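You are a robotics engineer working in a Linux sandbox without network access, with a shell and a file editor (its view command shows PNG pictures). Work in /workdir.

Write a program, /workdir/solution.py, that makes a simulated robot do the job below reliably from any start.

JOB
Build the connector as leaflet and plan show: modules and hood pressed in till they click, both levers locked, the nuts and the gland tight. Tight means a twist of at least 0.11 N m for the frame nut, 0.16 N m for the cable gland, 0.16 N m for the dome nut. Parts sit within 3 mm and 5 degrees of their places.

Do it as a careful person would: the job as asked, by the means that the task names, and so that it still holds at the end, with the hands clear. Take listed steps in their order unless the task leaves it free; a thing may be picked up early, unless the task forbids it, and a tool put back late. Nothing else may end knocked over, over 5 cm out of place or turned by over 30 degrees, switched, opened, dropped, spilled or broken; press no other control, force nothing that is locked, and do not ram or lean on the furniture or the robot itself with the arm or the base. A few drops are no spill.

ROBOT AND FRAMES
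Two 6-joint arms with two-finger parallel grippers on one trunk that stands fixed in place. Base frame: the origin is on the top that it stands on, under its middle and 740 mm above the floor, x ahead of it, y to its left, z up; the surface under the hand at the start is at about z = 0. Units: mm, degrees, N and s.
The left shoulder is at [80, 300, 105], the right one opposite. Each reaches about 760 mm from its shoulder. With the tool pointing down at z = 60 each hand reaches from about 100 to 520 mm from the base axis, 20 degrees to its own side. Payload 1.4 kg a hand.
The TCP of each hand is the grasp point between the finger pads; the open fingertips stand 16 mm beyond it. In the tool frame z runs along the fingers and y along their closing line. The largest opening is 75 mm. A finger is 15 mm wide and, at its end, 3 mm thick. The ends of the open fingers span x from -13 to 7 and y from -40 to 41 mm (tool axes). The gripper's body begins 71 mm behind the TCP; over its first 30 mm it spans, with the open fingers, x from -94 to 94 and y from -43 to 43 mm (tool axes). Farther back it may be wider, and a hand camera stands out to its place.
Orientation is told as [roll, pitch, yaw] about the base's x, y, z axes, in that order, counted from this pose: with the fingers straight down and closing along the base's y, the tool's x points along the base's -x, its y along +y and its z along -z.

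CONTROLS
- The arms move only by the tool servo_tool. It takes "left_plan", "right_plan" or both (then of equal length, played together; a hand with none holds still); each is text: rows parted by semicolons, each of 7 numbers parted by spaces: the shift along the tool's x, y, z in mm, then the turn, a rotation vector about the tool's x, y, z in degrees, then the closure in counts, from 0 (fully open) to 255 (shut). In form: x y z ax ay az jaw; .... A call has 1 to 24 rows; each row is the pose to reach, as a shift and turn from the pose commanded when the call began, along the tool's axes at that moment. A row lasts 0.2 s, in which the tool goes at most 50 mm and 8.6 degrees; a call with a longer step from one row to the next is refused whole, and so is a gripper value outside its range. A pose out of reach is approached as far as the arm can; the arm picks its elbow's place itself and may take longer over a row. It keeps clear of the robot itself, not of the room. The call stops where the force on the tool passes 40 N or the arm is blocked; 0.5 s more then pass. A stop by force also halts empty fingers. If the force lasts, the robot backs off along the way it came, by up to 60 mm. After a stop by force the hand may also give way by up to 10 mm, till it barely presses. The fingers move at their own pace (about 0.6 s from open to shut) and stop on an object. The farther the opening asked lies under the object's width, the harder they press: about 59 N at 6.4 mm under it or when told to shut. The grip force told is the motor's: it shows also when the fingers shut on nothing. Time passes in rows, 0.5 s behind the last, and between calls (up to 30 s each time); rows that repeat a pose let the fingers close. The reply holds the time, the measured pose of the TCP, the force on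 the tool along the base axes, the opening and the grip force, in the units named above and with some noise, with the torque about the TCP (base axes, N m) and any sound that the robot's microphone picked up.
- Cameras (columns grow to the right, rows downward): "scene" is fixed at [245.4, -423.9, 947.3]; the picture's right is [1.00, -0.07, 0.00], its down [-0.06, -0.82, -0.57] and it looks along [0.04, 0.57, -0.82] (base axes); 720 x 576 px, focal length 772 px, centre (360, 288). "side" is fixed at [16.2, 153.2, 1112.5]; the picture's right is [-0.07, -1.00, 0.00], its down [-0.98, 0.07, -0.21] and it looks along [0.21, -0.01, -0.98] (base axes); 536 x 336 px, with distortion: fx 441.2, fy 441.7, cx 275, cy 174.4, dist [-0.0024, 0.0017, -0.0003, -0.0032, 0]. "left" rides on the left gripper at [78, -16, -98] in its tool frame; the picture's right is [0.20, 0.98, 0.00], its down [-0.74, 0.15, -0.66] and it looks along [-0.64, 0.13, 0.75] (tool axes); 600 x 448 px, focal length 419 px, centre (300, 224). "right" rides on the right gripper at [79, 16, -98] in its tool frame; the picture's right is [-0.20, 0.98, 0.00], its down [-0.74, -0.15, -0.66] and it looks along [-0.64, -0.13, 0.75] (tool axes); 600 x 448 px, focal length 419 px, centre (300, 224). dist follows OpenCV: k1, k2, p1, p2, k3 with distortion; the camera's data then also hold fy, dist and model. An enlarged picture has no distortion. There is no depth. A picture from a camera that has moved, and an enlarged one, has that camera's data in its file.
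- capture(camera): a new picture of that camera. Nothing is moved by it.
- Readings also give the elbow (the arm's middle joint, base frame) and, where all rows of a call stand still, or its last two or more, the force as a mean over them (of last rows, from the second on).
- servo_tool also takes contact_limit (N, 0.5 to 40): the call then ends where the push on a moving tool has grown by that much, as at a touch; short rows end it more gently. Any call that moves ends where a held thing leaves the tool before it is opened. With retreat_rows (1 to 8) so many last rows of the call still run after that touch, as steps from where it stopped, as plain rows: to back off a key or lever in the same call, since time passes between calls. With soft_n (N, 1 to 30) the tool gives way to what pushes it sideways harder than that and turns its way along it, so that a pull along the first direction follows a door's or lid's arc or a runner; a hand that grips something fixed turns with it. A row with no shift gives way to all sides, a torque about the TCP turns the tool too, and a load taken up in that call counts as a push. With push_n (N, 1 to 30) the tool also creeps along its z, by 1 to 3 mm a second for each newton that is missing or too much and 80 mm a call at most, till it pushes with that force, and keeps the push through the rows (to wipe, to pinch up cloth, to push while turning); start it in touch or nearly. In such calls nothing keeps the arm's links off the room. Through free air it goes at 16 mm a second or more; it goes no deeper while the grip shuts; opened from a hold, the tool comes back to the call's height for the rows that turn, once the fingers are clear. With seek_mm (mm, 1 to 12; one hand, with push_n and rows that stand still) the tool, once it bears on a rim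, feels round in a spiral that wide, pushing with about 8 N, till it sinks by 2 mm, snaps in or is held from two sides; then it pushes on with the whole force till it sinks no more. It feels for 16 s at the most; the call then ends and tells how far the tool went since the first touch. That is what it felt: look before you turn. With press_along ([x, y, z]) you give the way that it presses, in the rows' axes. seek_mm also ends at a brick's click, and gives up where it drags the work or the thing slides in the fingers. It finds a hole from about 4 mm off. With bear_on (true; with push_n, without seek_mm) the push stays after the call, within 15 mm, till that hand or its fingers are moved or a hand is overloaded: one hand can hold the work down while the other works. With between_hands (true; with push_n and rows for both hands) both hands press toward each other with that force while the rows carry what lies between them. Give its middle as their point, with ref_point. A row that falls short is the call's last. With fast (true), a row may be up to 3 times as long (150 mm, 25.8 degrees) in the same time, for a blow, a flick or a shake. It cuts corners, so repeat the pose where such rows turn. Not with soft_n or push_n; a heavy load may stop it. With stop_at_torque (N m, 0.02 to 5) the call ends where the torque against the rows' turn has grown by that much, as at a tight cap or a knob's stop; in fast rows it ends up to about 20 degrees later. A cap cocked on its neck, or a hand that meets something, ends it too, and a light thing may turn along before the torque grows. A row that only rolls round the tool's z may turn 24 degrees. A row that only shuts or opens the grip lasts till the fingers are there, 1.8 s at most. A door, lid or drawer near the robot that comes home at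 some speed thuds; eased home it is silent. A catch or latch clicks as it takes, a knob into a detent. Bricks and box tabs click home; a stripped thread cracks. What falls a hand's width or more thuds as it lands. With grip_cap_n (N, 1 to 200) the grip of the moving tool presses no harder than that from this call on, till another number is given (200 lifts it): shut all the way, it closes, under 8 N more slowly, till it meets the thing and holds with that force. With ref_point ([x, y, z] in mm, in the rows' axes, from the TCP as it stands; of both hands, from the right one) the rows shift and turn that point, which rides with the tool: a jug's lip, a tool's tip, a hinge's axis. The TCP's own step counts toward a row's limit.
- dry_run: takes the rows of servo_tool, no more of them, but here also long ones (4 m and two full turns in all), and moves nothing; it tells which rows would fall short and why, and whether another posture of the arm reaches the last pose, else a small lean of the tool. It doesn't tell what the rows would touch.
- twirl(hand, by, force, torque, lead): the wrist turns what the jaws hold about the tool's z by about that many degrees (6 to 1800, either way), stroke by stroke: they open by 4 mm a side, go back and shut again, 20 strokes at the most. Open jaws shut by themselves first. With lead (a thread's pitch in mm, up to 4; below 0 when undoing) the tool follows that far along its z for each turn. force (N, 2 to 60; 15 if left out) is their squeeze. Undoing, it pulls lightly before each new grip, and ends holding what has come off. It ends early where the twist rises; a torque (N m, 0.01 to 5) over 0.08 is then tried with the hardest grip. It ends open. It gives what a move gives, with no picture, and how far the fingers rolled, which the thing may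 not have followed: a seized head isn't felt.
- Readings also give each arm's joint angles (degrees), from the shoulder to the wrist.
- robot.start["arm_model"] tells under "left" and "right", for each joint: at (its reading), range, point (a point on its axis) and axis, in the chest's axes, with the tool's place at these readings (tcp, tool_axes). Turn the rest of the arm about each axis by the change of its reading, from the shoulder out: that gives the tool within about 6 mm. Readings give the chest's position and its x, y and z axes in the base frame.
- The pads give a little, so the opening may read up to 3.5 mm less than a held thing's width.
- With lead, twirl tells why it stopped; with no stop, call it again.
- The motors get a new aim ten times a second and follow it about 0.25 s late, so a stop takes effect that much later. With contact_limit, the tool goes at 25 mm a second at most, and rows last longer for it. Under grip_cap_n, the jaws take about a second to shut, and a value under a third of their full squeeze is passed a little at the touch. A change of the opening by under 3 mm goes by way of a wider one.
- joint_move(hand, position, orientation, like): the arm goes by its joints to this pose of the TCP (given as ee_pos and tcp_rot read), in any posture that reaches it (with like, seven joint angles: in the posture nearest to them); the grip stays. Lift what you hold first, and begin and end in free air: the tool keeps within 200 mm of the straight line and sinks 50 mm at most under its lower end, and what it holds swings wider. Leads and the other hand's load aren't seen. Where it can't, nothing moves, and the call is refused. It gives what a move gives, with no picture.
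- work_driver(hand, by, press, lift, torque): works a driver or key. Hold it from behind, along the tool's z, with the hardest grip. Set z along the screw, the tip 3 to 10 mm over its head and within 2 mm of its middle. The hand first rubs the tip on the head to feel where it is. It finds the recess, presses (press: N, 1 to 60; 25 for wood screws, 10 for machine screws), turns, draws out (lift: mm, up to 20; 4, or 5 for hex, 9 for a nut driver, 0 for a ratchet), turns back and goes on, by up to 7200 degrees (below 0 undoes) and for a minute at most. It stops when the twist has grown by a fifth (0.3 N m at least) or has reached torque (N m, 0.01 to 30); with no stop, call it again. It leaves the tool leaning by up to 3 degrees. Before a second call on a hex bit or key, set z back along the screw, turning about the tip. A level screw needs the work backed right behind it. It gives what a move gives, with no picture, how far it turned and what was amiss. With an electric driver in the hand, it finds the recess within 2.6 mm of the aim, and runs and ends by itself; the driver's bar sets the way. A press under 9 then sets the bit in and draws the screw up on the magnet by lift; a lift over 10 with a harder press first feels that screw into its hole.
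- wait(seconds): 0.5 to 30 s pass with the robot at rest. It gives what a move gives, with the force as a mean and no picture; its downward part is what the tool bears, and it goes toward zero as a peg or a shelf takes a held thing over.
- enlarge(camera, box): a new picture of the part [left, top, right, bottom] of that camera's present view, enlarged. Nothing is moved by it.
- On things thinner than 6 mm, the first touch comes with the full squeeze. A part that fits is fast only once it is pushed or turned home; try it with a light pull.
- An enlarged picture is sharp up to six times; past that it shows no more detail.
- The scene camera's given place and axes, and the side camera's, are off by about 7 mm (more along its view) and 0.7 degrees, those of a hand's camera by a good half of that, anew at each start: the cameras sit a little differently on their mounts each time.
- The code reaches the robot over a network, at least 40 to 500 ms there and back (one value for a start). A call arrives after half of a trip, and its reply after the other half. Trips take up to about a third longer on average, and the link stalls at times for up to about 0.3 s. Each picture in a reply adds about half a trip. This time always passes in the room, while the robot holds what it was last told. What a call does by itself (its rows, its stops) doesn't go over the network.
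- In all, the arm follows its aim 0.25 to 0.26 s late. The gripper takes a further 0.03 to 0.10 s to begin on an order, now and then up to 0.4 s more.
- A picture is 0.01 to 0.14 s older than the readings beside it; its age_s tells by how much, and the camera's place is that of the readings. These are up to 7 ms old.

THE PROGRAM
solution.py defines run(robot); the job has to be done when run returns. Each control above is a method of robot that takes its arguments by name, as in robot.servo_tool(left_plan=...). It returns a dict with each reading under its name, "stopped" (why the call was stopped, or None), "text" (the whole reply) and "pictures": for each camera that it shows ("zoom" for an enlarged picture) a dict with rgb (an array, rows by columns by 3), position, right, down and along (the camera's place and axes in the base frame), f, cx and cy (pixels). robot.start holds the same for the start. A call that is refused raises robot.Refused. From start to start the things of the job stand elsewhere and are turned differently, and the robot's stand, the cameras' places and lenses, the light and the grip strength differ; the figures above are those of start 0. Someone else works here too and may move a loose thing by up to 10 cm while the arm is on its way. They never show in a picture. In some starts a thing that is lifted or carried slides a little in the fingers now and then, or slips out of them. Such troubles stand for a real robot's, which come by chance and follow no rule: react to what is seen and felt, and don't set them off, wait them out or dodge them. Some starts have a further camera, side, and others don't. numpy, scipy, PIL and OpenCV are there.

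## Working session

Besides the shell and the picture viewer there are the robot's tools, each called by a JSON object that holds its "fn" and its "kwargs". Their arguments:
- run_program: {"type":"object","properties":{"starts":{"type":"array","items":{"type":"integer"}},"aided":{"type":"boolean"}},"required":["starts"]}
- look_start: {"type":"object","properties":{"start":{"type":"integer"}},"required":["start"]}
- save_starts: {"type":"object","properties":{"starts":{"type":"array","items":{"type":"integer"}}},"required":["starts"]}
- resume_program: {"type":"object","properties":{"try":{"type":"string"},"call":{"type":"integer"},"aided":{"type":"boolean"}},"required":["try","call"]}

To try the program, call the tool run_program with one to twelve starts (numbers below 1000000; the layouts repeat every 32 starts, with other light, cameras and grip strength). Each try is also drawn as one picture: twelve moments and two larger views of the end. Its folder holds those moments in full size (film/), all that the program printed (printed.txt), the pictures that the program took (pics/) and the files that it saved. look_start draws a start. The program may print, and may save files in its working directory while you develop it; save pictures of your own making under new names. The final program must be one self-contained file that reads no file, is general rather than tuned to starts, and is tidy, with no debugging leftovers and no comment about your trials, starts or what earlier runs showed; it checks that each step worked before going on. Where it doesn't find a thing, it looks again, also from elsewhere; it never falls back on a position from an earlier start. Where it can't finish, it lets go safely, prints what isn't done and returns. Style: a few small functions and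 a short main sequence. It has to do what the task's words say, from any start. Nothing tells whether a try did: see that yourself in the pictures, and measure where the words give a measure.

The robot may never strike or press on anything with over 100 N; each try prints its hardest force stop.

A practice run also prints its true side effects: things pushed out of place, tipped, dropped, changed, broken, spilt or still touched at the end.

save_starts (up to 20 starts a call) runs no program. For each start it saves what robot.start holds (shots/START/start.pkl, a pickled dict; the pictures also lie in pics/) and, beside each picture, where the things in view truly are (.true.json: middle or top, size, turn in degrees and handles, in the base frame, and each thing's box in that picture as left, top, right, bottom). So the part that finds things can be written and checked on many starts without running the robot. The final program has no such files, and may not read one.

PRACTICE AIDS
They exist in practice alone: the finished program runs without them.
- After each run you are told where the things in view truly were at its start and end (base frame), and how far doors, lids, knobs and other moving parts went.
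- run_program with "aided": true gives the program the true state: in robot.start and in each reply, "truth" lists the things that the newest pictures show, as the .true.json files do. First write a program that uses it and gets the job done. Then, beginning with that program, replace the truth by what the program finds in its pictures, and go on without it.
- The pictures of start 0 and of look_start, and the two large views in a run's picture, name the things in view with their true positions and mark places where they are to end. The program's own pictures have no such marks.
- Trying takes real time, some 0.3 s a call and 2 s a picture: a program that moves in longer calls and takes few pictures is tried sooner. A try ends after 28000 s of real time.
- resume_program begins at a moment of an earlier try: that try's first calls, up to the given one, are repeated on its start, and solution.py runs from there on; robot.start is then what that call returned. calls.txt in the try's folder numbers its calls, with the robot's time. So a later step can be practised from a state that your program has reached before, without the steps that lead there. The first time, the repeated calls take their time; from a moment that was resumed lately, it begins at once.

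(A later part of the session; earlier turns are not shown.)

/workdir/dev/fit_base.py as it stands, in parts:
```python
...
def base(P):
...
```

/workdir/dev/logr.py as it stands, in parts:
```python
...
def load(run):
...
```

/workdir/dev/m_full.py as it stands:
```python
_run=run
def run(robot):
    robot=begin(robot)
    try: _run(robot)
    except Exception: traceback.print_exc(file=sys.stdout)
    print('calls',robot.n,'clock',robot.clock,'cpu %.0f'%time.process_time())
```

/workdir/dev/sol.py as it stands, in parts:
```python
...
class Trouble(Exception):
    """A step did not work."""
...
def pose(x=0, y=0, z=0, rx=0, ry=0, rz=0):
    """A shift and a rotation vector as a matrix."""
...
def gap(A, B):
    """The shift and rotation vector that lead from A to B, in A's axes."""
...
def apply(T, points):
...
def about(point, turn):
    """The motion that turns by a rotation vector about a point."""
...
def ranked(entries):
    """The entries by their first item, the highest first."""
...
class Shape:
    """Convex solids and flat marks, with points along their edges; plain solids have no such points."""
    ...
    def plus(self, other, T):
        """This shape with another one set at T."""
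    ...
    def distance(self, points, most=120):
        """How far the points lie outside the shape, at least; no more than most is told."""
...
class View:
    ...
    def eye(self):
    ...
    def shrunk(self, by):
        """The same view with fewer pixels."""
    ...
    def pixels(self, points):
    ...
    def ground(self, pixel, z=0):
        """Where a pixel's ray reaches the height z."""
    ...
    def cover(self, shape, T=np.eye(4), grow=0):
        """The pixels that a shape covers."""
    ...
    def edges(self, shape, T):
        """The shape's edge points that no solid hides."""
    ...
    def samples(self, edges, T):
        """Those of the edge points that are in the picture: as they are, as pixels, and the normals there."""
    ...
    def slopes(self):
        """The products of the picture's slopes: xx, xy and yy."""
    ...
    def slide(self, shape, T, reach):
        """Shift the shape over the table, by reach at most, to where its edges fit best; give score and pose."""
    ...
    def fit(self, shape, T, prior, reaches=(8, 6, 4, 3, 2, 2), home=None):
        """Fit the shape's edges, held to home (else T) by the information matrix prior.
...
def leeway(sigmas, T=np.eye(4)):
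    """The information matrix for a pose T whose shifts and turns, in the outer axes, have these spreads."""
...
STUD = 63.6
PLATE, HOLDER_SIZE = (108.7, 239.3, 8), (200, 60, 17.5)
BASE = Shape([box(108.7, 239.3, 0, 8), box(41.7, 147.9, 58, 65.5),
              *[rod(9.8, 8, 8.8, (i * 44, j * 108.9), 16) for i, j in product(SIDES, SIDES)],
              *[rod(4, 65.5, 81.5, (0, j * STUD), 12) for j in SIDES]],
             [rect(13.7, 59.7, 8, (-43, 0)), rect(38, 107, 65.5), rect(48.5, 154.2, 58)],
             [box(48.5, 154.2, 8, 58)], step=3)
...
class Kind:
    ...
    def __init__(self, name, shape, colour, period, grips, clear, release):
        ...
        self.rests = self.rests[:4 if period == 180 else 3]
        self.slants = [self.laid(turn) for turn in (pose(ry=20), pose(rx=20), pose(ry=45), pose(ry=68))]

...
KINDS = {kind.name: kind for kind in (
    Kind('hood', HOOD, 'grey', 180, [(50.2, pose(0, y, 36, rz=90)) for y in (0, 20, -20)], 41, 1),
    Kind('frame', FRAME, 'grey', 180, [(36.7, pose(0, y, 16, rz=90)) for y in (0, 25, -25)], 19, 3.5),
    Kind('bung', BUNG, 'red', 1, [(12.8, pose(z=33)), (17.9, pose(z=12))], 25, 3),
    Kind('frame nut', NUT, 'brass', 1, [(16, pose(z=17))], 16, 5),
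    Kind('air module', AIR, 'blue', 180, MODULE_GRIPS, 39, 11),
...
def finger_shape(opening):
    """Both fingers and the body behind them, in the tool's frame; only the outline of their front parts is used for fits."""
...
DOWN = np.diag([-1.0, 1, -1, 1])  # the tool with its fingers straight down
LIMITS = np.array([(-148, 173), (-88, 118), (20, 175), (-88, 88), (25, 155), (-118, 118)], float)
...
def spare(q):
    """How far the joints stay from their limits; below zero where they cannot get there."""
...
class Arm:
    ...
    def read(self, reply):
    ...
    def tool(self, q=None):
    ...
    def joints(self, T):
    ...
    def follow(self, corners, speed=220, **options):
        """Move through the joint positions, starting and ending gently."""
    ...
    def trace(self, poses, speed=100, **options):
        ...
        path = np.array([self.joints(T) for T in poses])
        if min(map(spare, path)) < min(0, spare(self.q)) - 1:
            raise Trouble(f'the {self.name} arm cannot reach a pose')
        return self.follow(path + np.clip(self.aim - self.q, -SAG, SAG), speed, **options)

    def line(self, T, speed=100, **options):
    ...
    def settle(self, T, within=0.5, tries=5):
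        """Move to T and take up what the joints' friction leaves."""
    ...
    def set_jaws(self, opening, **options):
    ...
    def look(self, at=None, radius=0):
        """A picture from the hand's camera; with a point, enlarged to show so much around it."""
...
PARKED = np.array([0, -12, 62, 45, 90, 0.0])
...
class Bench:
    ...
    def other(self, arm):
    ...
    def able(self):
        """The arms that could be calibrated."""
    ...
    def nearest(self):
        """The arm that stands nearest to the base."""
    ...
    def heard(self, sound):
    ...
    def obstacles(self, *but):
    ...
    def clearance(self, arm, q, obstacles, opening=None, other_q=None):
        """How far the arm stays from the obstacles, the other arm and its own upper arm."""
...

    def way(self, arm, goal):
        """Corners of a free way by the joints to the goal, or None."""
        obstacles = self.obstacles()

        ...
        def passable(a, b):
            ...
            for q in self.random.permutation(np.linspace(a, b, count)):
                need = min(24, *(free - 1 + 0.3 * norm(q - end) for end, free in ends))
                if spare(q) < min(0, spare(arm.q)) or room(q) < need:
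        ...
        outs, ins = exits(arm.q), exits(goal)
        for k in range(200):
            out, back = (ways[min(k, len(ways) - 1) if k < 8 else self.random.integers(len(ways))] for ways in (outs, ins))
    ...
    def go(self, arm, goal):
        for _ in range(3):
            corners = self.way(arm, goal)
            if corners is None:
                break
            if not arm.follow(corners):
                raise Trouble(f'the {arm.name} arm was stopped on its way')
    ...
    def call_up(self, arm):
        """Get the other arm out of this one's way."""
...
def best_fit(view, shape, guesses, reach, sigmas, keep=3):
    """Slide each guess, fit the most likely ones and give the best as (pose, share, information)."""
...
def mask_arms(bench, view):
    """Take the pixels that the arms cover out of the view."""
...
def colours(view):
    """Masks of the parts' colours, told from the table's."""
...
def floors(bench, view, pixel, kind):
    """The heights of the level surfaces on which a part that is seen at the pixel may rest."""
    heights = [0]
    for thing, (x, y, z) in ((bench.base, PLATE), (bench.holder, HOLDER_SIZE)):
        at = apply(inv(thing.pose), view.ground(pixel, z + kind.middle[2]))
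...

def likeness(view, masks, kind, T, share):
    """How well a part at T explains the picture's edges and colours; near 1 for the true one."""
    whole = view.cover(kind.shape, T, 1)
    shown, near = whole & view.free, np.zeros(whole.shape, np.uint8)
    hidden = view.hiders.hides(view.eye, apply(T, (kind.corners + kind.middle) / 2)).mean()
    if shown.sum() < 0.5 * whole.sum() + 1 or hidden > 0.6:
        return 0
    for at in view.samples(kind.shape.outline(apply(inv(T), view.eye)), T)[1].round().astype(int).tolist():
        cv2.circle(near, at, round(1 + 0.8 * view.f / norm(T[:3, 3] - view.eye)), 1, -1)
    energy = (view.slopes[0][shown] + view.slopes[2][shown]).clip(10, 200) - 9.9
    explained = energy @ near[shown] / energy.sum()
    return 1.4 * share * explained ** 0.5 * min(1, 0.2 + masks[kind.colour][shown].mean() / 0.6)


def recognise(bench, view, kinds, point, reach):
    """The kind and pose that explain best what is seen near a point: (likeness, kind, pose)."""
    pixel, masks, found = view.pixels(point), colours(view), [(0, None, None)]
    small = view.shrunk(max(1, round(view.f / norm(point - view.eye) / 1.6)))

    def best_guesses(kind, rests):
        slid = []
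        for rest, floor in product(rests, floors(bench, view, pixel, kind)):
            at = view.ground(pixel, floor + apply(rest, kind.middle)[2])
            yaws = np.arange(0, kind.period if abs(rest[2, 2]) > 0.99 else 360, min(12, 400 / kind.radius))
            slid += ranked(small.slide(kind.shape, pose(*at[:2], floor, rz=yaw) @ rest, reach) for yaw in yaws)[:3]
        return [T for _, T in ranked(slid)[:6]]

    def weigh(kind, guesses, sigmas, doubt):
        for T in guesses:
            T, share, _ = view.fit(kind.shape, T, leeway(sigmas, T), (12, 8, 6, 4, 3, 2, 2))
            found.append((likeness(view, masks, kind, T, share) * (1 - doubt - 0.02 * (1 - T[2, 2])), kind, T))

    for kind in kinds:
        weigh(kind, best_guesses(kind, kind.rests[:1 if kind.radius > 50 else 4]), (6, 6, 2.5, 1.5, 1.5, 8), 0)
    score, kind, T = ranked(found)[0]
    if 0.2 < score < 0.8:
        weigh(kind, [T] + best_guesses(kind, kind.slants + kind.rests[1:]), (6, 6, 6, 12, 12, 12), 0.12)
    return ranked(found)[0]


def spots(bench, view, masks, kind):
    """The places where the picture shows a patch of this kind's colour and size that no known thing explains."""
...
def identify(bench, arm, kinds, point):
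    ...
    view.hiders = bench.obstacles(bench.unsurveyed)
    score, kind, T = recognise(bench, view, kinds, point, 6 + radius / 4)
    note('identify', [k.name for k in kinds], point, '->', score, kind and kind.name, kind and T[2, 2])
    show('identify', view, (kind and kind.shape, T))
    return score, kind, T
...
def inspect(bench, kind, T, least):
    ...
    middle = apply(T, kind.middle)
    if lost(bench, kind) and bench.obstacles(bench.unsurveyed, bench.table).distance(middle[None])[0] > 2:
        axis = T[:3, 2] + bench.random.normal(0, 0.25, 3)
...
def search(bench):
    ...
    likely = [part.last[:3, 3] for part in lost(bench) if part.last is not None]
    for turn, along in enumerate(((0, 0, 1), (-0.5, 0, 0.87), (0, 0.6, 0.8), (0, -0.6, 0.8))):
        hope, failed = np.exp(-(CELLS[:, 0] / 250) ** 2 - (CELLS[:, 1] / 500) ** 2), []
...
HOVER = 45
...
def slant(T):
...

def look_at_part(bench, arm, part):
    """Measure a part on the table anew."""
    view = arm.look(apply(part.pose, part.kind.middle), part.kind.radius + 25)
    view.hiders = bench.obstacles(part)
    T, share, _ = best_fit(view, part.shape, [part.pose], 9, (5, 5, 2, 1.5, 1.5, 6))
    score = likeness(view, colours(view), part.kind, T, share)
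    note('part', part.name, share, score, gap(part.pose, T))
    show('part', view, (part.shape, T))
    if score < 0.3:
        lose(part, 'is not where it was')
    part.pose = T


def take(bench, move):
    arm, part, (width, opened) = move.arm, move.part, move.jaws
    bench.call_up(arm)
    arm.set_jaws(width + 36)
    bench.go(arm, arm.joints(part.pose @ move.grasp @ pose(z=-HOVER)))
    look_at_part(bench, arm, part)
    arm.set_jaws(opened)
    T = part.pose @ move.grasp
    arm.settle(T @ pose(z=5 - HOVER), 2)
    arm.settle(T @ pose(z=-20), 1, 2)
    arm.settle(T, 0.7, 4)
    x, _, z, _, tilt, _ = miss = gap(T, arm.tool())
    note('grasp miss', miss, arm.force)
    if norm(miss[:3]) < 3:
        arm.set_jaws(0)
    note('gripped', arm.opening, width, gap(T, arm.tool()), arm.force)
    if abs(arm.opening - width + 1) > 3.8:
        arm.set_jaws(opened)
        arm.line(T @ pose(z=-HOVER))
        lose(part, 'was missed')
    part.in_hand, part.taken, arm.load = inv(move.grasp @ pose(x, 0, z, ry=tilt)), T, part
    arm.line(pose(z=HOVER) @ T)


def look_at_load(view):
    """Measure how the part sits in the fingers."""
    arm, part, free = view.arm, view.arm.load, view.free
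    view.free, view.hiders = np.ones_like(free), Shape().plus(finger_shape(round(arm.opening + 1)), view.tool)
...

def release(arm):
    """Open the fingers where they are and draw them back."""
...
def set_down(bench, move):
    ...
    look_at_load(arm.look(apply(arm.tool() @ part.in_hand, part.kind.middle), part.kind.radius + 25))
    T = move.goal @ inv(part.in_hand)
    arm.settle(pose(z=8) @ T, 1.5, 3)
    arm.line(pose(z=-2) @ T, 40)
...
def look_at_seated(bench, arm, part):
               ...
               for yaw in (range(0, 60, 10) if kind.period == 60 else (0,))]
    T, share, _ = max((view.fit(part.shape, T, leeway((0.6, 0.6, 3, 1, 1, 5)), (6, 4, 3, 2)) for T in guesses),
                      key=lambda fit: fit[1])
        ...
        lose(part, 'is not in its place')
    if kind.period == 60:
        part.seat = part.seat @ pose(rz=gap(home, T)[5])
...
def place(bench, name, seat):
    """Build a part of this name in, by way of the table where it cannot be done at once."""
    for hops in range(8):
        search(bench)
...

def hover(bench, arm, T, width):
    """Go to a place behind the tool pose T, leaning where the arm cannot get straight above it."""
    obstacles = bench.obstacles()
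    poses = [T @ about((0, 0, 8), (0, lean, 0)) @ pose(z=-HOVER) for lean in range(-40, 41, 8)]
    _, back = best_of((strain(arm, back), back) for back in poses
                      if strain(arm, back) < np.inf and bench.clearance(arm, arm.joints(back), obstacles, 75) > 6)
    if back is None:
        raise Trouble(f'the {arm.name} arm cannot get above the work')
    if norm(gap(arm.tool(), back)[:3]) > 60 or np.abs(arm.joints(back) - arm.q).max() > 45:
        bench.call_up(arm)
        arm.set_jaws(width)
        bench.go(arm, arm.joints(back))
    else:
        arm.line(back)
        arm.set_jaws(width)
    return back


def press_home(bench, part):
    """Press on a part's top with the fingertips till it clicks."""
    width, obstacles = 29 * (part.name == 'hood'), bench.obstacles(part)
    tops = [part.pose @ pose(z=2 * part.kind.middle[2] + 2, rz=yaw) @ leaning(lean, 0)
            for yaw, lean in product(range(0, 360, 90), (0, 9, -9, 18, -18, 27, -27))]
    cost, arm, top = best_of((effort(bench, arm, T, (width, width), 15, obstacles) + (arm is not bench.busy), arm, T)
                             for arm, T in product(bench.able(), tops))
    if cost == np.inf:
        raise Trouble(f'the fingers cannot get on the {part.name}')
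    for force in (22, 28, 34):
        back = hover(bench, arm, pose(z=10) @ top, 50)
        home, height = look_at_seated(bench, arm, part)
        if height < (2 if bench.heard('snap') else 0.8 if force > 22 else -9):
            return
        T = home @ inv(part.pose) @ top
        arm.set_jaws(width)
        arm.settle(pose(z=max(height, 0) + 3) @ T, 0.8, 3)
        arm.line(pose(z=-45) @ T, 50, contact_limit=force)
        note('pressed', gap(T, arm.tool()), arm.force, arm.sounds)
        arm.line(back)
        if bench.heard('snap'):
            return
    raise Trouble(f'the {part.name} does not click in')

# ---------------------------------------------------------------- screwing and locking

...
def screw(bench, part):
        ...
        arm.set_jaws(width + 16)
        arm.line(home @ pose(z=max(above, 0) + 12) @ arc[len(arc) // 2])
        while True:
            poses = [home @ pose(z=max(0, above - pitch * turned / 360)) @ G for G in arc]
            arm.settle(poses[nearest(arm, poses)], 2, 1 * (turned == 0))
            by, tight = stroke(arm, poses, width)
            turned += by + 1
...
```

View /workdir/pics/m.png

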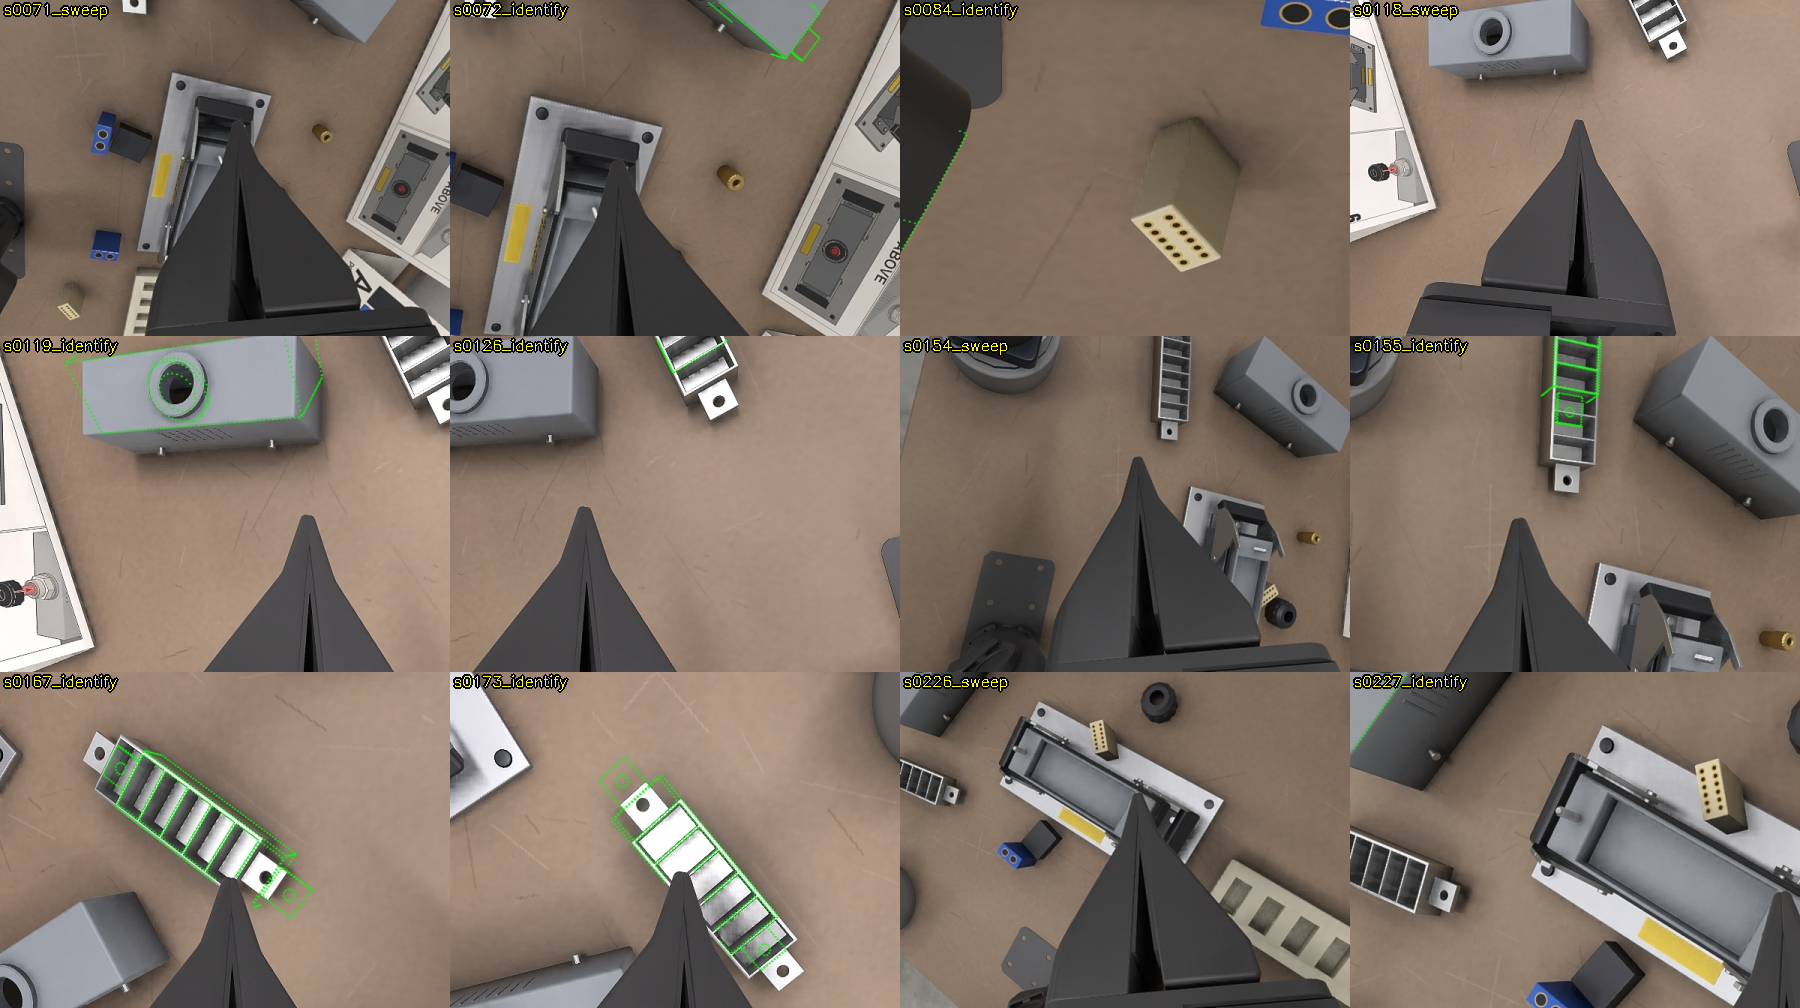

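```bash
cd /workdir && python3 - <<'E'
import sys;sys.path.insert(0,'dev')
from sub import *
between('f_survey.py',"def likeness(","def spots(",'''def likeness(view, masks, kind, T, share):
    """How well a part at T explains the picture's edges and colours; near 1 for the true one."""
    shown = view.cover(kind.shape, T, 1) & view.free
    outline = kind.shape.outline(apply(inv(T), view.eye))
    seen = len(view.samples(view.edges(kind.shape, T), T)[0]) / (len(outline) + 1)
    if seen < 0.2 or not shown.any():
        return 0
    near = np.zeros(shown.shape, np.uint8)
    for at in view.samples(outline, T)[1].round().astype(int).tolist():
        cv2.circle(near, at, round(1 + 0.8 * view.f / norm(T[:3, 3] - view.eye)), 1, -1)
    energy = (view.slopes[0][shown] + view.slopes[2][shown]).clip(10, 200) - 9.9
    explained, coloured = energy @ near[shown] / energy.sum(), masks[kind.colour][shown].mean()
    return 1.4 * share * explained ** 0.5 * min(1, 0.2 + coloured / 0.6) * min(1, 0.3 + seen)


def best_match(view, kind, guesses, sigmas):
    """Fit each guess and give the likeness and the pose of the best; the frame's ribs also fit a slot further on."""
    def match(T):
        T, share, _ = view.fit(kind.shape, T, leeway(sigmas, T), (12, 8, 6, 4, 3, 2, 2))
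        return likeness(view, masks, kind, T, share), T

    masks = colours(view)
    score, T = ranked(map(match, guesses))[0]
    shifts = (-34, -17, 17, 34) if kind.name == 'frame' else ()
    return ranked([(score, T), *(match(T @ pose(y=y)) for y in shifts)])[0]


def guesses_near(bench, view, kind, point, rests):
    """The most likely poses of a part that is seen near a point and rests in one of these ways."""
    pixel, reach, slid = view.pixels(point), max(11, kind.radius - 10), []
    small = view.shrunk(max(1, round(view.f / norm(point - view.eye) / max(0.8, min(1.6, 24 / reach)))))
    for rest, floor in product(rests, floors(bench, view, pixel, kind)):
        at = view.ground(pixel, floor + apply(rest, kind.middle)[2])
        yaws = np.arange(0, kind.period if abs(rest[2, 2]) > 0.99 else 360, min(12, 400 / kind.radius))
        slid += ranked(small.slide(kind.shape, pose(*at[:2], floor, rz=yaw) @ rest, reach) for yaw in yaws)[:3]
    return [T for _, T in ranked(slid)[:6]]


def recognise(bench, view, kinds, point):
    """The kind and pose that explain best what is seen near a point: (likeness, kind, pose)."""
    found = []
    for kind in kinds:
        guesses = guesses_near(bench, view, kind, point, kind.rests[:1 if kind.radius > 50 else 4])
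        score, T = best_match(view, kind, guesses, (6, 6, 2.5, 1.5, 1.5, 8))
        found.append((score * (0.98 + 0.02 * T[2, 2]), kind, T))
    best = score, kind, T = ranked(found)[0]
    if 0.2 < score < 0.8:
        guesses = [T] + guesses_near(bench, view, kind, point, kind.slants + kind.rests[1:])
        score, T = best_match(view, kind, guesses, (6, 6, 6, 12, 12, 12))
        best = ranked([best, (score * (0.86 + 0.02 * T[2, 2]), kind, T)])[0]
    return best


''')
sub('f_survey.py',"recognise(bench, view, kinds, point, 6 + radius / 4)","recognise(bench, view, kinds, point)")
sub('f_survey.py',"score, kind and kind.name, kind and T[2, 2])","score, kind.name, T[2, 2], T[:3, 3])")
sub('f_survey.py',"(kind and kind.shape, T)","(kind.shape, T)")
sub('g_handle.py',"""    T, share, _ = best_fit(view, part.shape, [part.pose], 9, (5, 5, 2, 1.5, 1.5, 6))
    score = likeness(view, colours(view), part.kind, T, share)
    note('part', part.name, share, score,""","""    score, T = best_match(view, part.kind, [part.pose, view.slide(part.shape, part.pose, 9)[1]], (5, 5, 2, 1.5, 1.5, 6))
    note('part', part.name, score,""")
E
python3 build.py dev/m_full.py
cat > dev/t_id.py <<'E'
"""rerun the recogniser on the saved identify pictures: t_id.py run..."""
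import sys;sys.path.insert(0,'/workdir/dev')
from sol import *
import re
from multiprocessing import Pool
cv2.setNumThreads(1)
TR=pickle.load(open('/workdir/truth_all.pkl','rb'))
def one(run):
    lay=int(run.split('start')[1])%32;b=offline(run,'00');out=[]
    W=b.base.pose@inv(true_base(lay));true=[(NAMES.get(t['name'],t['name']),apply(W,t['centre']),t.get('tilt',0)) for t in TR[lay] if NAMES.get(t['name'],t['name']) in KINDS]
    txt=open(f'/workdir/runs/{run}/dbg.txt').read();end=int(re.search(r'#(\d+) CHECKPOINT 00',txt).group(1))
    L={int(m[0]):(eval(m[1]),np.array(m[2].split(),float),float(m[3])) for m in re.findall(r'#(\d+) identify (\[.*?\]) \[(.*?)\] -> (\S+)',txt)}
    b.parts=[];b.fixtures=[t for t in b.fixtures if t.name!='unsurveyed']
    for d in saved_views(run):
        if d['name']!='identify' or d['n']>end: continue
        v=as_view(d);v.arm=[a for a in b.arms if a.name==d['hand']][0];v.arm.q=d['q'];b.other(v.arm).q=PARKED;mask_arms(b,v);v.hiders=b.obstacles()
        names,point,old=L[d['n']];t=time.process_time();s,k,T=recognise(b,v,[KINDS[n] for n in names],point);t=time.process_time()-t
        err=min([(norm(apply(T,k.middle)-c),tilt) for n,c,tilt in true if n==k.name]);near=min([norm(point-c)/KINDS[n].radius for n,c,_ in true if n in names])
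        out.append((run,d['n'],k.name,old,s,err[0],slant(T@DOWN),err[1],near,t))
        cv2.imwrite(f'/tmp/id_{run}_{d["n"]}.jpg',draw(v,[(k.shape,T)]))
    return out
if __name__=='__main__':
    R=sum(Pool(2).map(one,sys.argv[1:],1),[]);pickle.dump(R,open('/tmp/id.pkl','wb'))
    good=[r for r in R if r[5]<9 and abs(r[6]-r[7])<12];bad=[r for r in R if r not in good]
    for k in KINDS: print(k,'good',sorted(round(float(r[4]),2) for r in good if r[2]==k),'bad',sorted(round(float(r[4]),2) for r in bad if r[2]==k)[-4:])
    for r in R:
        if r in bad and (r[4]>.45 or r[8]<.6): print('%s %d %s old %.2f new %.2f err %.0f tilt %.0f/%.0f near %.1f t %.1f'%r)
    print('cpu',sum(r[-1] for r in R)/len(R))
E
time python3 dev/t_id.py 040_start2 041_start2 042_start0 042_start3 042_start5 042_start12 042_start15 042_start29
```

```text
1850 lines
hood good [0.34, 0.37, 0.4, 0.53, 0.53, 0.55, 0.57, 0.57, 0.63, 0.64, 0.65, 0.65, 0.67, 0.68, 0.69, 0.73] bad [0.0, 0.18, 0.19, 0.23]
frame good [0.39, 0.54, 0.66, 0.69, 0.72, 0.73, 0.76, 0.77, 0.78, 0.79, 0.8, 0.83, 0.84, 0.84, 0.87, 0.9, 0.93] bad [0.18, 0.2, 0.21, 0.39]
bung good [0.62, 0.71, 0.75, 0.77, 0.82, 0.93, 0.95] bad [0.28, 0.41]
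frame nut good [0.73, 0.75, 0.75, 0.76, 0.79, 0.8, 0.82, 0.83, 0.83, 0.83, 0.86, 0.97, 0.98, 0.98, 0.99, 1.03] bad [0.08, 0.13, 0.14]
air module good [0.42, 0.75, 0.79, 0.84, 0.86, 0.88, 0.93, 0.96, 0.98, 1.01, 1.04, 1.06, 1.06, 1.06, 1.07, 1.09, 1.11, 1.13] bad [0.59, 0.67, 0.87]
signal module good [0.62, 0.67, 0.68, 0.74, 0.76, 0.79, 0.85, 0.9, 0.9, 0.94, 0.96, 0.98, 1.03, 1.05, 1.08, 1.08, 1.15] bad [0.46, 0.47, 0.62, 0.64]
power module good [0.43, 0.75, 0.92, 0.92, 0.92, 0.95, 0.98, 0.98, 0.98, 1.02, 1.07, 1.08, 1.08, 1.09, 1.1, 1.1, 1.11, 1.11, 1.11] bad [0.5, 0.51, 0.51, 0.61]
dome nut good [0.54, 0.56, 0.56, 0.68, 0.72, 0.73, 0.73, 0.81, 0.82, 0.83] bad [0.18, 0.18, 0.2, 0.23]
gland good [0.6, 0.61, 0.71, 0.71, 0.72, 0.73, 0.74, 0.74, 0.8] bad [0.22, 0.24, 0.26, 0.27]
041_start2 80 signal module old 0.96 new 0.64 err 3 tilt 179/0 near 0.3 t 0.8
042_start0 130 air module old 0.67 new 0.67 err 2 tilt 180/0 near 0.3 t 0.7
042_start0 131 signal module old 0.69 new 0.62 err 1 tilt 180/0 near 0.4 t 0.7
042_start3 81 power module old 0.69 new 0.51 err 278 tilt 90/90 near 10.8 t 0.8
042_start3 84 power module old 0.74 new 0.50 err 278 tilt 90/90 near 11.2 t 0.8
042_start3 163 power module old 0.50 new 0.46 err 186 tilt 92/90 near 7.9 t 1.0
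042_start5 86 power module old 0.57 new 0.51 err 551 tilt 88/0 near 22.3 t 1.0
042_start5 87 power module old 0.53 new 0.61 err 547 tilt 89/0 near 22.5 t 1.1
042_start12 70 air module old 0.87 new 0.87 err 3 tilt 179/0 near 0.5 t 0.3
042_start12 71 signal module old 0.60 new 0.46 err 3 tilt 179/0 near 0.3 t 1.1
042_start15 48 frame nut old 0.45 new 0.14 err 3 tilt 180/0 near 0.3 t 0.1
042_start29 69 air module old 0.98 new 0.59 err 14 tilt 180/0 near 0.6 t 0.7
042_start29 122 signal module old 0.37 new 0.47 err 3 tilt 179/0 near 0.7 t 0.7
cpu 1.062491321033195
real	2m22.530s
user	4m19.717s
sys	0m2.541s
```

```bash
cd /workdir && python3 dev/mont.py 3 450 /tmp/id_042_start5_86.jpg /tmp/id_042_start5_87.jpg /tmp/id_042_start3_81.jpg /tmp/id_042_start29_69.jpg /tmp/id_042_start12_70.jpg /tmp/id_042_start0_130.jpg
```

```text
(no output)
```

View /workdir/pics/m.png

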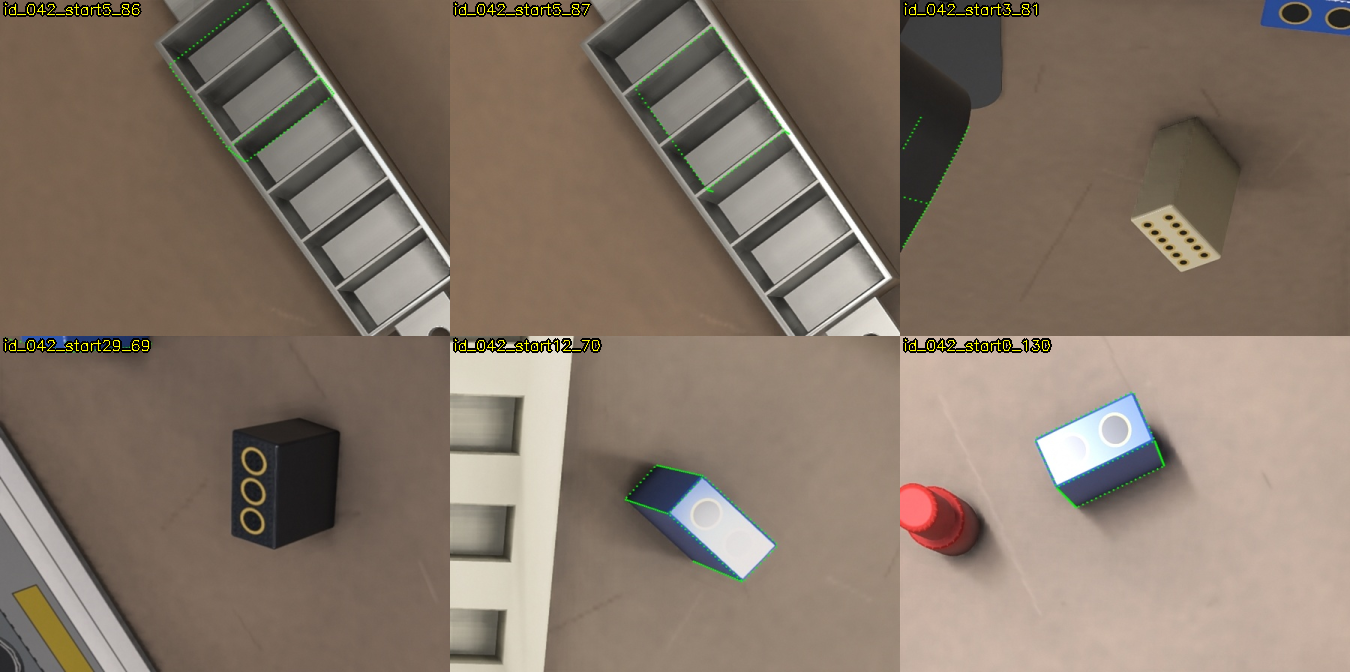

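```bash
cd /workdir && cat > dev/t_ld.py <<'E'
import sys;sys.path.insert(0,'/workdir/dev')
from sol import *
import re,collections
S=collections.defaultdict(list)
for run in sys.argv[1:]:
    b=offline(run,'00');txt=open(f'/workdir/runs/{run}/dbg.txt').read()
    L={(int(m[0]),m[1]):(m[2],float(m[3])) for m in re.findall(r'#(\d+) (load|seated) ([a-z ]+) (\d\.\d+)',txt)}
    for d in saved_views(run):
        if (d['n'],d['name']) not in L: continue
        name,share=L[d['n'],d['name']];k=KINDS[name];v=as_view(d);v.arm=[a for a in b.arms if a.name==d['hand']][0];T=d['poses'][0]
        if d['name']=='load':
            v.hiders=Shape().plus(finger_shape(round(d['opening']+1)),v.tool)
            F=T@about(k.middle,(180,0,0));F,s2,_=v.fit(k.shape,F,leeway([1.5]*6),(8,6,4,3,2,2));fl=likeness(v,colours(v),k,F,s2)
        else: v.hiders=Shape().plus(BASE,b.base.pose);fl=0
        l=likeness(v,colours(v),k,T,share);S[d['name'],name].append((round(l,2),round(fl/max(l,.01),2)))
for k in sorted(S): a=np.array(sorted(S[k]));print(k,len(a),a[:5,0],'med',np.median(a[:,0]),'flip ratio',np.sort(a[:,1])[[0,-2,-1]])
E
python3 dev/t_ld.py 041_start2 042_start0 042_start5 042_start15 042_start29
```

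```text
('load', 'air module') 8 [0.73 0.77 0.84 0.91 0.92] med 0.9150000214576721 flip ratio [0.5  1.15 1.21]
('load', 'bung') 4 [0.75 0.8  0.81 0.82] med 0.8050000071525574 flip ratio [0.16 0.24 0.29]
('load', 'dome nut') 4 [0.69 0.69 0.78 0.79] med 0.7349999845027924 flip ratio [0.3  0.32 0.35]
('load', 'frame') 12 [0.3  0.33 0.33 0.38 0.51] med 0.550000011920929 flip ratio [0.5  0.7  0.76]
('load', 'frame nut') 18 [0.48 0.48 0.49 0.5  0.6 ] med 0.625 flip ratio [0.34 0.79 0.88]
('load', 'gland') 4 [0.43 0.48 0.72 0.77] med 0.6000000143051147 flip ratio [0.46 0.51 0.52]
('load', 'hood') 4 [0.46 0.48 0.5  0.52] med 0.48999999463558197 flip ratio [0.16 0.2  0.28]
('load', 'power module') 9 [0.84 0.85 0.86 0.91 0.96] med 0.9599999785423279 flip ratio [0.49 0.79 1.25]
('load', 'signal module') 10 [0.59 0.66 0.67 0.69 0.74] med 0.7599999904632568 flip ratio [0.76 0.99 1.13]
('seated', 'air module') 9 [0.38 0.6  0.63 0.64 0.65] med 0.6499999761581421 flip ratio [0. 0. 0.]
('seated', 'bung') 2 [0.71 0.75] med 0.73 flip ratio [0. 0. 0.]
('seated', 'dome nut') 6 [0.66 0.68 0.75 0.76 0.83] med 0.755 flip ratio [0. 0. 0.]
('seated', 'frame') 5 [0.6  0.82 0.84 0.84 0.86] med 0.84 flip ratio [0. 0. 0.]
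('seated', 'frame nut') 31 [0.34 0.71 0.71 0.72 0.72] med 0.8399999737739563 flip ratio [0. 0. 0.]
('seated', 'gland') 6 [0.41 0.45 0.46 0.75 0.78] med 0.605 flip ratio [0. 0. 0.]
('seated', 'hood') 4 [0.48 0.5  0.64 0.68] med 0.57 flip ratio [0. 0. 0.]
('seated', 'power module') 8 [0.78 0.89 0.9  0.91 0.94] med 0.925 flip ratio [0. 0. 0.]
('seated', 'signal module') 14 [0.5  0.5  0.53 0.53 0.55] med 0.64 flip ratio [0. 0. 0.]
```

```bash
cd /workdir && python3 - <<'E'
import sys;sys.path.insert(0,'dev')
from sub import *
# --- kinds: twins
sub('c_shapes.py',"""        self.slants = [""","""        self.twins = [about(self.middle, (180, 0, 0))]  # poses that are easily mistaken for the true one
        if name == 'frame':
            self.twins = [pose(y=y) for y in (-34, -17, 17, 34)]
        self.slants = [""")
sub('f_survey.py',"""    return 1.4 * share * explained""","""    if 'module' in kind.name and T[2, 2] < -0.85:  # glare can hide the contacts on a module's top
        share *= 0.72
    return 1.4 * share * explained""")
between('f_survey.py',"def best_match(","def guesses_near(",'''def best_match(view, kind, guesses, sigmas, axes=np.eye(4), twins=True):
    """Fit each guess, with these spreads along the axes, and give the likeness and the pose of the best."""
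    def match(T, trust):
        T, share, _ = view.fit(kind.shape, T, leeway(sigmas, inv(axes) @ T), (10, 7, 5, 3, 2, 2))
        return trust * likeness(view, masks, kind, T, share), T

    masks = colours(view)
    best = ranked(match(T, 0.97 if k else 1) for k, T in enumerate(guesses))[0]
    return ranked([best, *(match(best[1] @ twin, 0.93) for twin in kind.twins if twins)])[0]


''')
sub('f_survey.py',"""    heights = [0]
    for thing, (x, y, z) in ((bench.base, PLATE), (bench.holder, HOLDER_SIZE)):""","""    heights, tops = [0], [apply(part.pose, 2 * part.kind.middle)[2] for part in bench.parts if part.seat is not None]
    levels = [(bench.base, (50, 154, z)) for z in sorted({65.5, *np.round(tops)})[-2:]]
    for thing, (x, y, z) in ((bench.base, PLATE), (bench.holder, HOLDER_SIZE), *levels):""")
sub('f_survey.py',"""    for turn, along in enumerate""","""    for part in lost(bench):
        if part.last is not None:
            inspect(bench, part.kind, part.last, 0.55)
    for turn, along in enumerate""")
sub('f_survey.py',"bench.obstacles(bench.unsurveyed, bench.table).distance(middle[None])[0] > 2:","bench.obstacles(bench.unsurveyed, bench.table).distance(middle[None])[0] > 0:")
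# --- handling
between('g_handle.py',"def look_at_part(","def release(",'''def look_at_part(bench, arm, part):
    """Measure a part on the table anew; tell whether it lies as was thought."""
    view = arm.look(apply(part.pose, part.kind.middle), part.kind.radius + 25)
    view.hiders = bench.obstacles(part)
    score, T = best_match(view, part.kind, [part.pose, view.slide(part.shape, part.pose, 9)[1]], (5, 5, 2, 1.5, 1.5, 6))
    note('part', part.name, score, gap(part.pose, T))
    show('part', view, (part.shape, T))
    if score < 0.35:
        lose(part, 'is not where it was')
    change, part.pose = gap(part.pose, T), T
    return norm(change[:3]) < 8 and norm(change[3:]) < 8


def take(bench, move):
    """Pick a part up; tell whether that was done, or whether the move has to be planned anew."""
    arm, part, (width, opened) = move.arm, move.part, move.jaws
    bench.call_up(arm)
    arm.set_jaws(width + 36)
    bench.go(arm, arm.joints(part.pose @ move.grasp @ pose(z=-HOVER)))
    if not look_at_part(bench, arm, part):
        return False
    arm.set_jaws(opened)
    T = part.pose @ move.grasp
    arm.settle(T @ pose(z=5 - HOVER), 2)
    arm.settle(T @ pose(z=-20), 1, 2)
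    arm.settle(T, 0.7, 4)
    x, _, z, _, tilt, _ = miss = gap(T, arm.tool())
    note('grasp miss', miss, arm.force)
    if norm(miss[:3]) < 3.5:
        arm.set_jaws(0)
    note('gripped', arm.opening, width, gap(T, arm.tool()), arm.force)
    if abs(arm.opening - width + 1) > 3.8:
        arm.set_jaws(opened)
        arm.line(T @ pose(z=-HOVER))
        lose(part, 'was missed')
    part.in_hand, part.taken, arm.load = inv(move.grasp @ pose(x, 0, z, ry=tilt)), T, part
    arm.line(pose(z=HOVER) @ T)
    return True


def look_at_load(view):
    """Measure how the part sits in the fingers, where it may have slid or swung."""
    arm, part, sigmas = view.arm, view.arm.load, (2, 0.5, 1.5, 1, 3, 1)
    view.hiders, held = Shape().plus(finger_shape(round(arm.opening + 1)), view.tool), part.in_hand
    for slides, tilts in (((0, -2, 3, 6, 9), (0, -6, 6)), (range(-3, 19, 4), range(-32, 33, 8))):
        guesses = [pose(z=-slide) @ view.tool @ about((0, 0, 8), (0, tilt, 0)) @ held
                   for slide, tilt in [(0, 0), *product(slides, tilts)]]
        score, T = best_match(view, part.kind, guesses, sigmas, view.tool)
        if score > 0.45:
            break
    note('load', part.name, score, gap(view.tool @ part.in_hand, T), arm.opening)
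    show('load', view, (part.shape, T))
    if score < 0.22 or arm.opening < 5:
        raise Trouble(f'the {part.name} has slipped')
    view.hiders, part.in_hand = Shape().plus(part.shape, T), inv(view.tool) @ T


def check_room(bench, arm, goal):
    """Make sure that the hand can bring the part to the goal as it is held now."""
    T = goal @ inv(arm.load.in_hand)
    if strain(arm, T) == np.inf or bench.clearance(arm, arm.joints(T), bench.obstacles()) < -1:
        raise Trouble(f'the {arm.load.name} has shifted in the fingers')


''')
sub('g_handle.py',"""    T = move.goal @ inv(part.in_hand)
    arm.settle(pose(z=8)""","""    check_room(bench, arm, move.goal)
    T = move.goal @ inv(part.in_hand)
    arm.settle(pose(z=8)""")
sub('h_build.py',"""    look_at_load(view)
    return look_at""","""    look_at_load(view)
    check_room(bench, arm, pose(z=part.kind.release) @ bench.base.pose @ seat)
    return look_at""")
between('h_build.py',"    T, share, _ = max((view.fit(part.shape, T, leeway((0.6","    if kind.period == 60:","""    score, T = best_match(view, kind, guesses, (0.6, 0.6, 3, 1, 1, 5), twins=False)
    note('seated', part.name, score, gap(home, T))
    show('seated', view, (part.shape, T))
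    if score < 0.3 or gap(home, T)[2] > kind.release + (0 if part.name in ('frame', 'bung') else 5):
        lose(part, 'is not in its place')
""")
sub('h_build.py',"""        take(bench, move)
        if last:""","""        if not take(bench, move):
            continue
        if last:""")
sub('h_build.py',"for hops in range(8):","for hops in range(10):")
between('h_build.py',"def hover(","# ---------------------------------------------------------------- screwing",'''def hover(bench, arm, T, width):
    """Go to a place behind the tool pose T, leaning where the arm cannot get straight above it."""
    obstacles = bench.obstacles()
    poses = [T @ about((0, 0, 8), pose(rz=way)[:3, 0] * lean) @ pose(z=-HOVER)
             for lean, way in product((0, 8, 16, 24, 32), range(0, 360, 45))]
    _, back = best_of((strain(arm, back), back) for back in poses if strain(arm, back) < np.inf
                      and bench.clearance(arm, arm.joints(back), obstacles, width, PARKED) > 6)
    if back is None:
        raise Trouble(f'the {arm.name} arm cannot get above the work')
    bench.call_up(arm)
    if norm(gap(arm.tool(), back)[:3]) > 60 or np.abs(arm.joints(back) - arm.q).max() > 45:
        arm.set_jaws(width)
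        bench.go(arm, arm.joints(back))
    else:
        arm.line(back)
        arm.set_jaws(width)
    return back


def press_home(bench, part):
    """Press on a part's top with the fingertips till it clicks."""
    width, obstacles = 29 * (part.name == 'hood'), bench.obstacles(part)
    tops = [part.pose @ pose(z=2 * part.kind.middle[2] + 2, rz=yaw) @ leaning(lean, 0)
            for yaw, lean in product(range(0, 360, 90), (0, 9, -9, 18, -18, 27, -27))]
    cost, arm, top = best_of((effort(bench, arm, T, (width, width), 15, obstacles) + slant(T) / 10
                              + (arm is not bench.busy), arm, T) for arm, T in product(bench.able(), tops))
    if cost == np.inf:
        raise Trouble(f'the fingers cannot get on the {part.name}')
    for force in (16, 22, 28):
        back = hover(bench, arm, pose(z=10) @ top, 50)
        home, height = look_at_seated(bench, arm, part)
        if height < (2 if bench.heard('snap') else 0.8 if force > 22 else -9):
            return
        T = home @ inv(part.pose) @ top
        arm.set_jaws(width)
        arm.settle(pose(z=part.kind.release + 4) @ T, 0.8, 3)
        arm.press(pose(z=-2) @ T, force)
        arm.line(back)
        if bench.heard('snap'):
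            return
    raise Trouble(f'the {part.name} does not click in')


''')
sub('h_build.py',"""        arm.line(home @ pose(z=max(above, 0) + 12) @ arc[len(arc) // 2])
""","""        arm.settle(home @ pose(z=max(above, 0)) @ arc[len(arc) // 2] @ inv(arc[0]) @ arc[0], 2, 1)
""")
sub('h_build.py',"""        arm.settle(home @ pose(z=max(above, 0)) @ arc[len(arc) // 2] @ inv(arc[0]) @ arc[0], 2, 1)
""","""        arm.line(home @ pose(z=max(above, 0)) @ arc[len(arc) // 2])
""")
sub('h_build.py',"""            arm.settle(poses[nearest(arm, poses)], 2, 1 * (turned == 0))
""","")
# --- arm
sub('d_arm.py',"""SAG = ""","""STIFFNESS = np.array([80, 80, 80, 10, 10, 10]) * 1000  # of the joints, in N mm for a radian
SAG = """)
sub('d_arm.py',"""        if min(map(spare, path)) < min(0, spare(self.q)) - 1:
            raise Trouble(f'the {self.name} arm cannot reach a pose')
        return self.follow(path + np.clip(self.aim - self.q, -SAG, SAG), speed, **options)
""","""        if min(map(spare, path)) < min(0, spare(self.q)) - 4:
            raise Trouble(f'the {self.name} arm cannot reach a pose')
        return self.follow(np.clip(path + np.clip(self.aim - self.q, -SAG, SAG), *LIMITS.T), speed, **options)

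    def press(self, T, force):
        \"\"\"Go to T and back, commanding as much beyond it as makes the fingertips push straight down.\"\"\"
        before, q = self.aim, self.joints(T)
        heights = np.array([apply(self.tool(q + step), (0, 0, 14))[2] for step in np.eye(7, 6)])
        beyond = force * np.degrees(np.degrees(heights[6] - heights[:6]) / STIFFNESS)
        self.follow([np.clip(q + before - self.q + beyond, *LIMITS.T)], 40)
        note('pressed', gap(T, self.tool()), self.force, self.sounds)
        self.follow([before], 80)
""")
sub('e_bench.py','''    def way(self, arm, goal):
        """Corners of a free way by the joints to the goal, or None."""''','''    def way(self, arm, goal, margin=24):
        """Corners of a way by the joints to the goal that keeps the margin, but near its ends; or None."""''')
sub('e_bench.py',"need = min(24, *(free","need = min(margin, *(free")
sub('e_bench.py',"for k in range(200):","for k in range(120):")
sub('e_bench.py',"""            corners = self.way(arm, goal)
            if corners is None:
                break
            if not arm.follow(corners):""","""            margin, corners = 24, self.way(arm, goal)
            while corners is None and margin > 4:
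                margin /= 1.9
                corners = self.way(arm, goal, margin)
            if corners is None:
                break
            if not arm.follow(corners, 60 + 7 * margin):""")
E
python3 build.py dev/m_full.py; grep -n "spare(q) < min" src/e_bench.py; python3 - <<'E'
import sys;sys.path.insert(0,'/workdir/dev')
from sol import *
b=offline('042_start15','02')
part=[p for p in b.parts if p.name=='frame nut' and p.seat is None][0]
move,last=next_move(b,part,pose(0,-STUD,70),True)
arm=move.arm;T=part.pose@move.grasp;arm.opening=52
for m in (24,12.6,6.6):
    t=time.time();w=b.way(arm,arm.joints(T@pose(z=-45)),m);print(m,w and np.round(w),time.time()-t)
q=arm.joints(b.base.pose@pose(z=112)@DOWN)
heights = np.array([apply(arm.tool(q + step), (0, 0, 14))[2] for step in np.eye(7, 6)])
print(24 * np.degrees(np.degrees(heights[6] - heights[:6]) / STIFFNESS))
E
```

```text
1884 lines
85:                if spare(q) < min(0, spare(arm.q)) or room(q) < need:
24 None 1.4501111507415771
12.6 None 1.7431669235229492
6.6 [[ 25.   3.  85.  85.  92.   6.]
 [ 25.  -9.  81.  85.  92.   6.]
 [118. -26. 114.  77.  91. -92.]
 [118. -14. 118.  77.  91. -92.]
 [119. -13. 128.  65.  91. -92.]] 0.21901941299438477
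[ 0.01  4.8   3.62 -5.67 -3.02 -0.  ]
```

```bash
cd /workdir && time python3 dev/t_id.py 041_start2 042_start0 042_start12 042_start29
```

```text
hood good [0.53, 0.54, 0.64, 0.65, 0.71] bad [0.0]
frame good [0.54, 0.68, 0.69, 0.71, 0.84] bad [0.1, 0.16, 0.18, 0.21]
bung good [0.6, 0.68, 0.82] bad [0.27, 0.39]
frame nut good [0.71, 0.79, 0.82, 0.82, 0.96, 0.97, 0.98, 1.03] bad [0.07, 0.12]
air module good [0.41, 0.64, 0.7, 0.78, 0.87, 0.9, 0.94, 0.98, 1.01, 1.06, 1.07, 1.12] bad [0.53]
signal module good [0.62, 0.76, 0.89, 0.91, 0.96, 0.98, 1.01, 1.11] bad [0.2, 0.42, 0.54, 0.56]
power module good [0.71, 0.91, 0.95, 1.02, 1.07, 1.07, 1.08, 1.09] bad [0.34, 0.38, 0.41, 0.46]
dome nut good [0.56, 0.56, 0.68, 0.72, 0.73, 0.82] bad [0.18, 0.2, 0.21, 0.22]
gland good [0.59, 0.61, 0.71, 0.73, 0.74] bad [0.15, 0.16, 0.18, 0.33]
041_start2 80 signal module old 0.96 new 0.56 err 6 tilt 91/0 near 0.3 t 0.8
042_start0 97 power module old 0.40 new 0.46 err 129 tilt 90/55 near 5.5 t 0.7
042_start0 131 signal module old 0.69 new 0.54 err 4 tilt 90/0 near 0.4 t 0.6
042_start12 71 signal module old 0.60 new 0.42 err 8 tilt 94/0 near 0.3 t 0.8
042_start29 69 air module old 0.98 new 0.53 err 7 tilt 90/0 near 0.6 t 0.8
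cpu 0.8919413011842106
real	0m57.440s
user	1m43.796s
sys	0m1.023s
```

```bash
cd /workdir && python3 dev/mont.py 4 420 /tmp/id_041_start2_80.jpg runs/041_start2/s0080_identify.jpg /tmp/id_042_start0_131.jpg /tmp/id_042_start12_71.jpg
```

```text
(no output)
```

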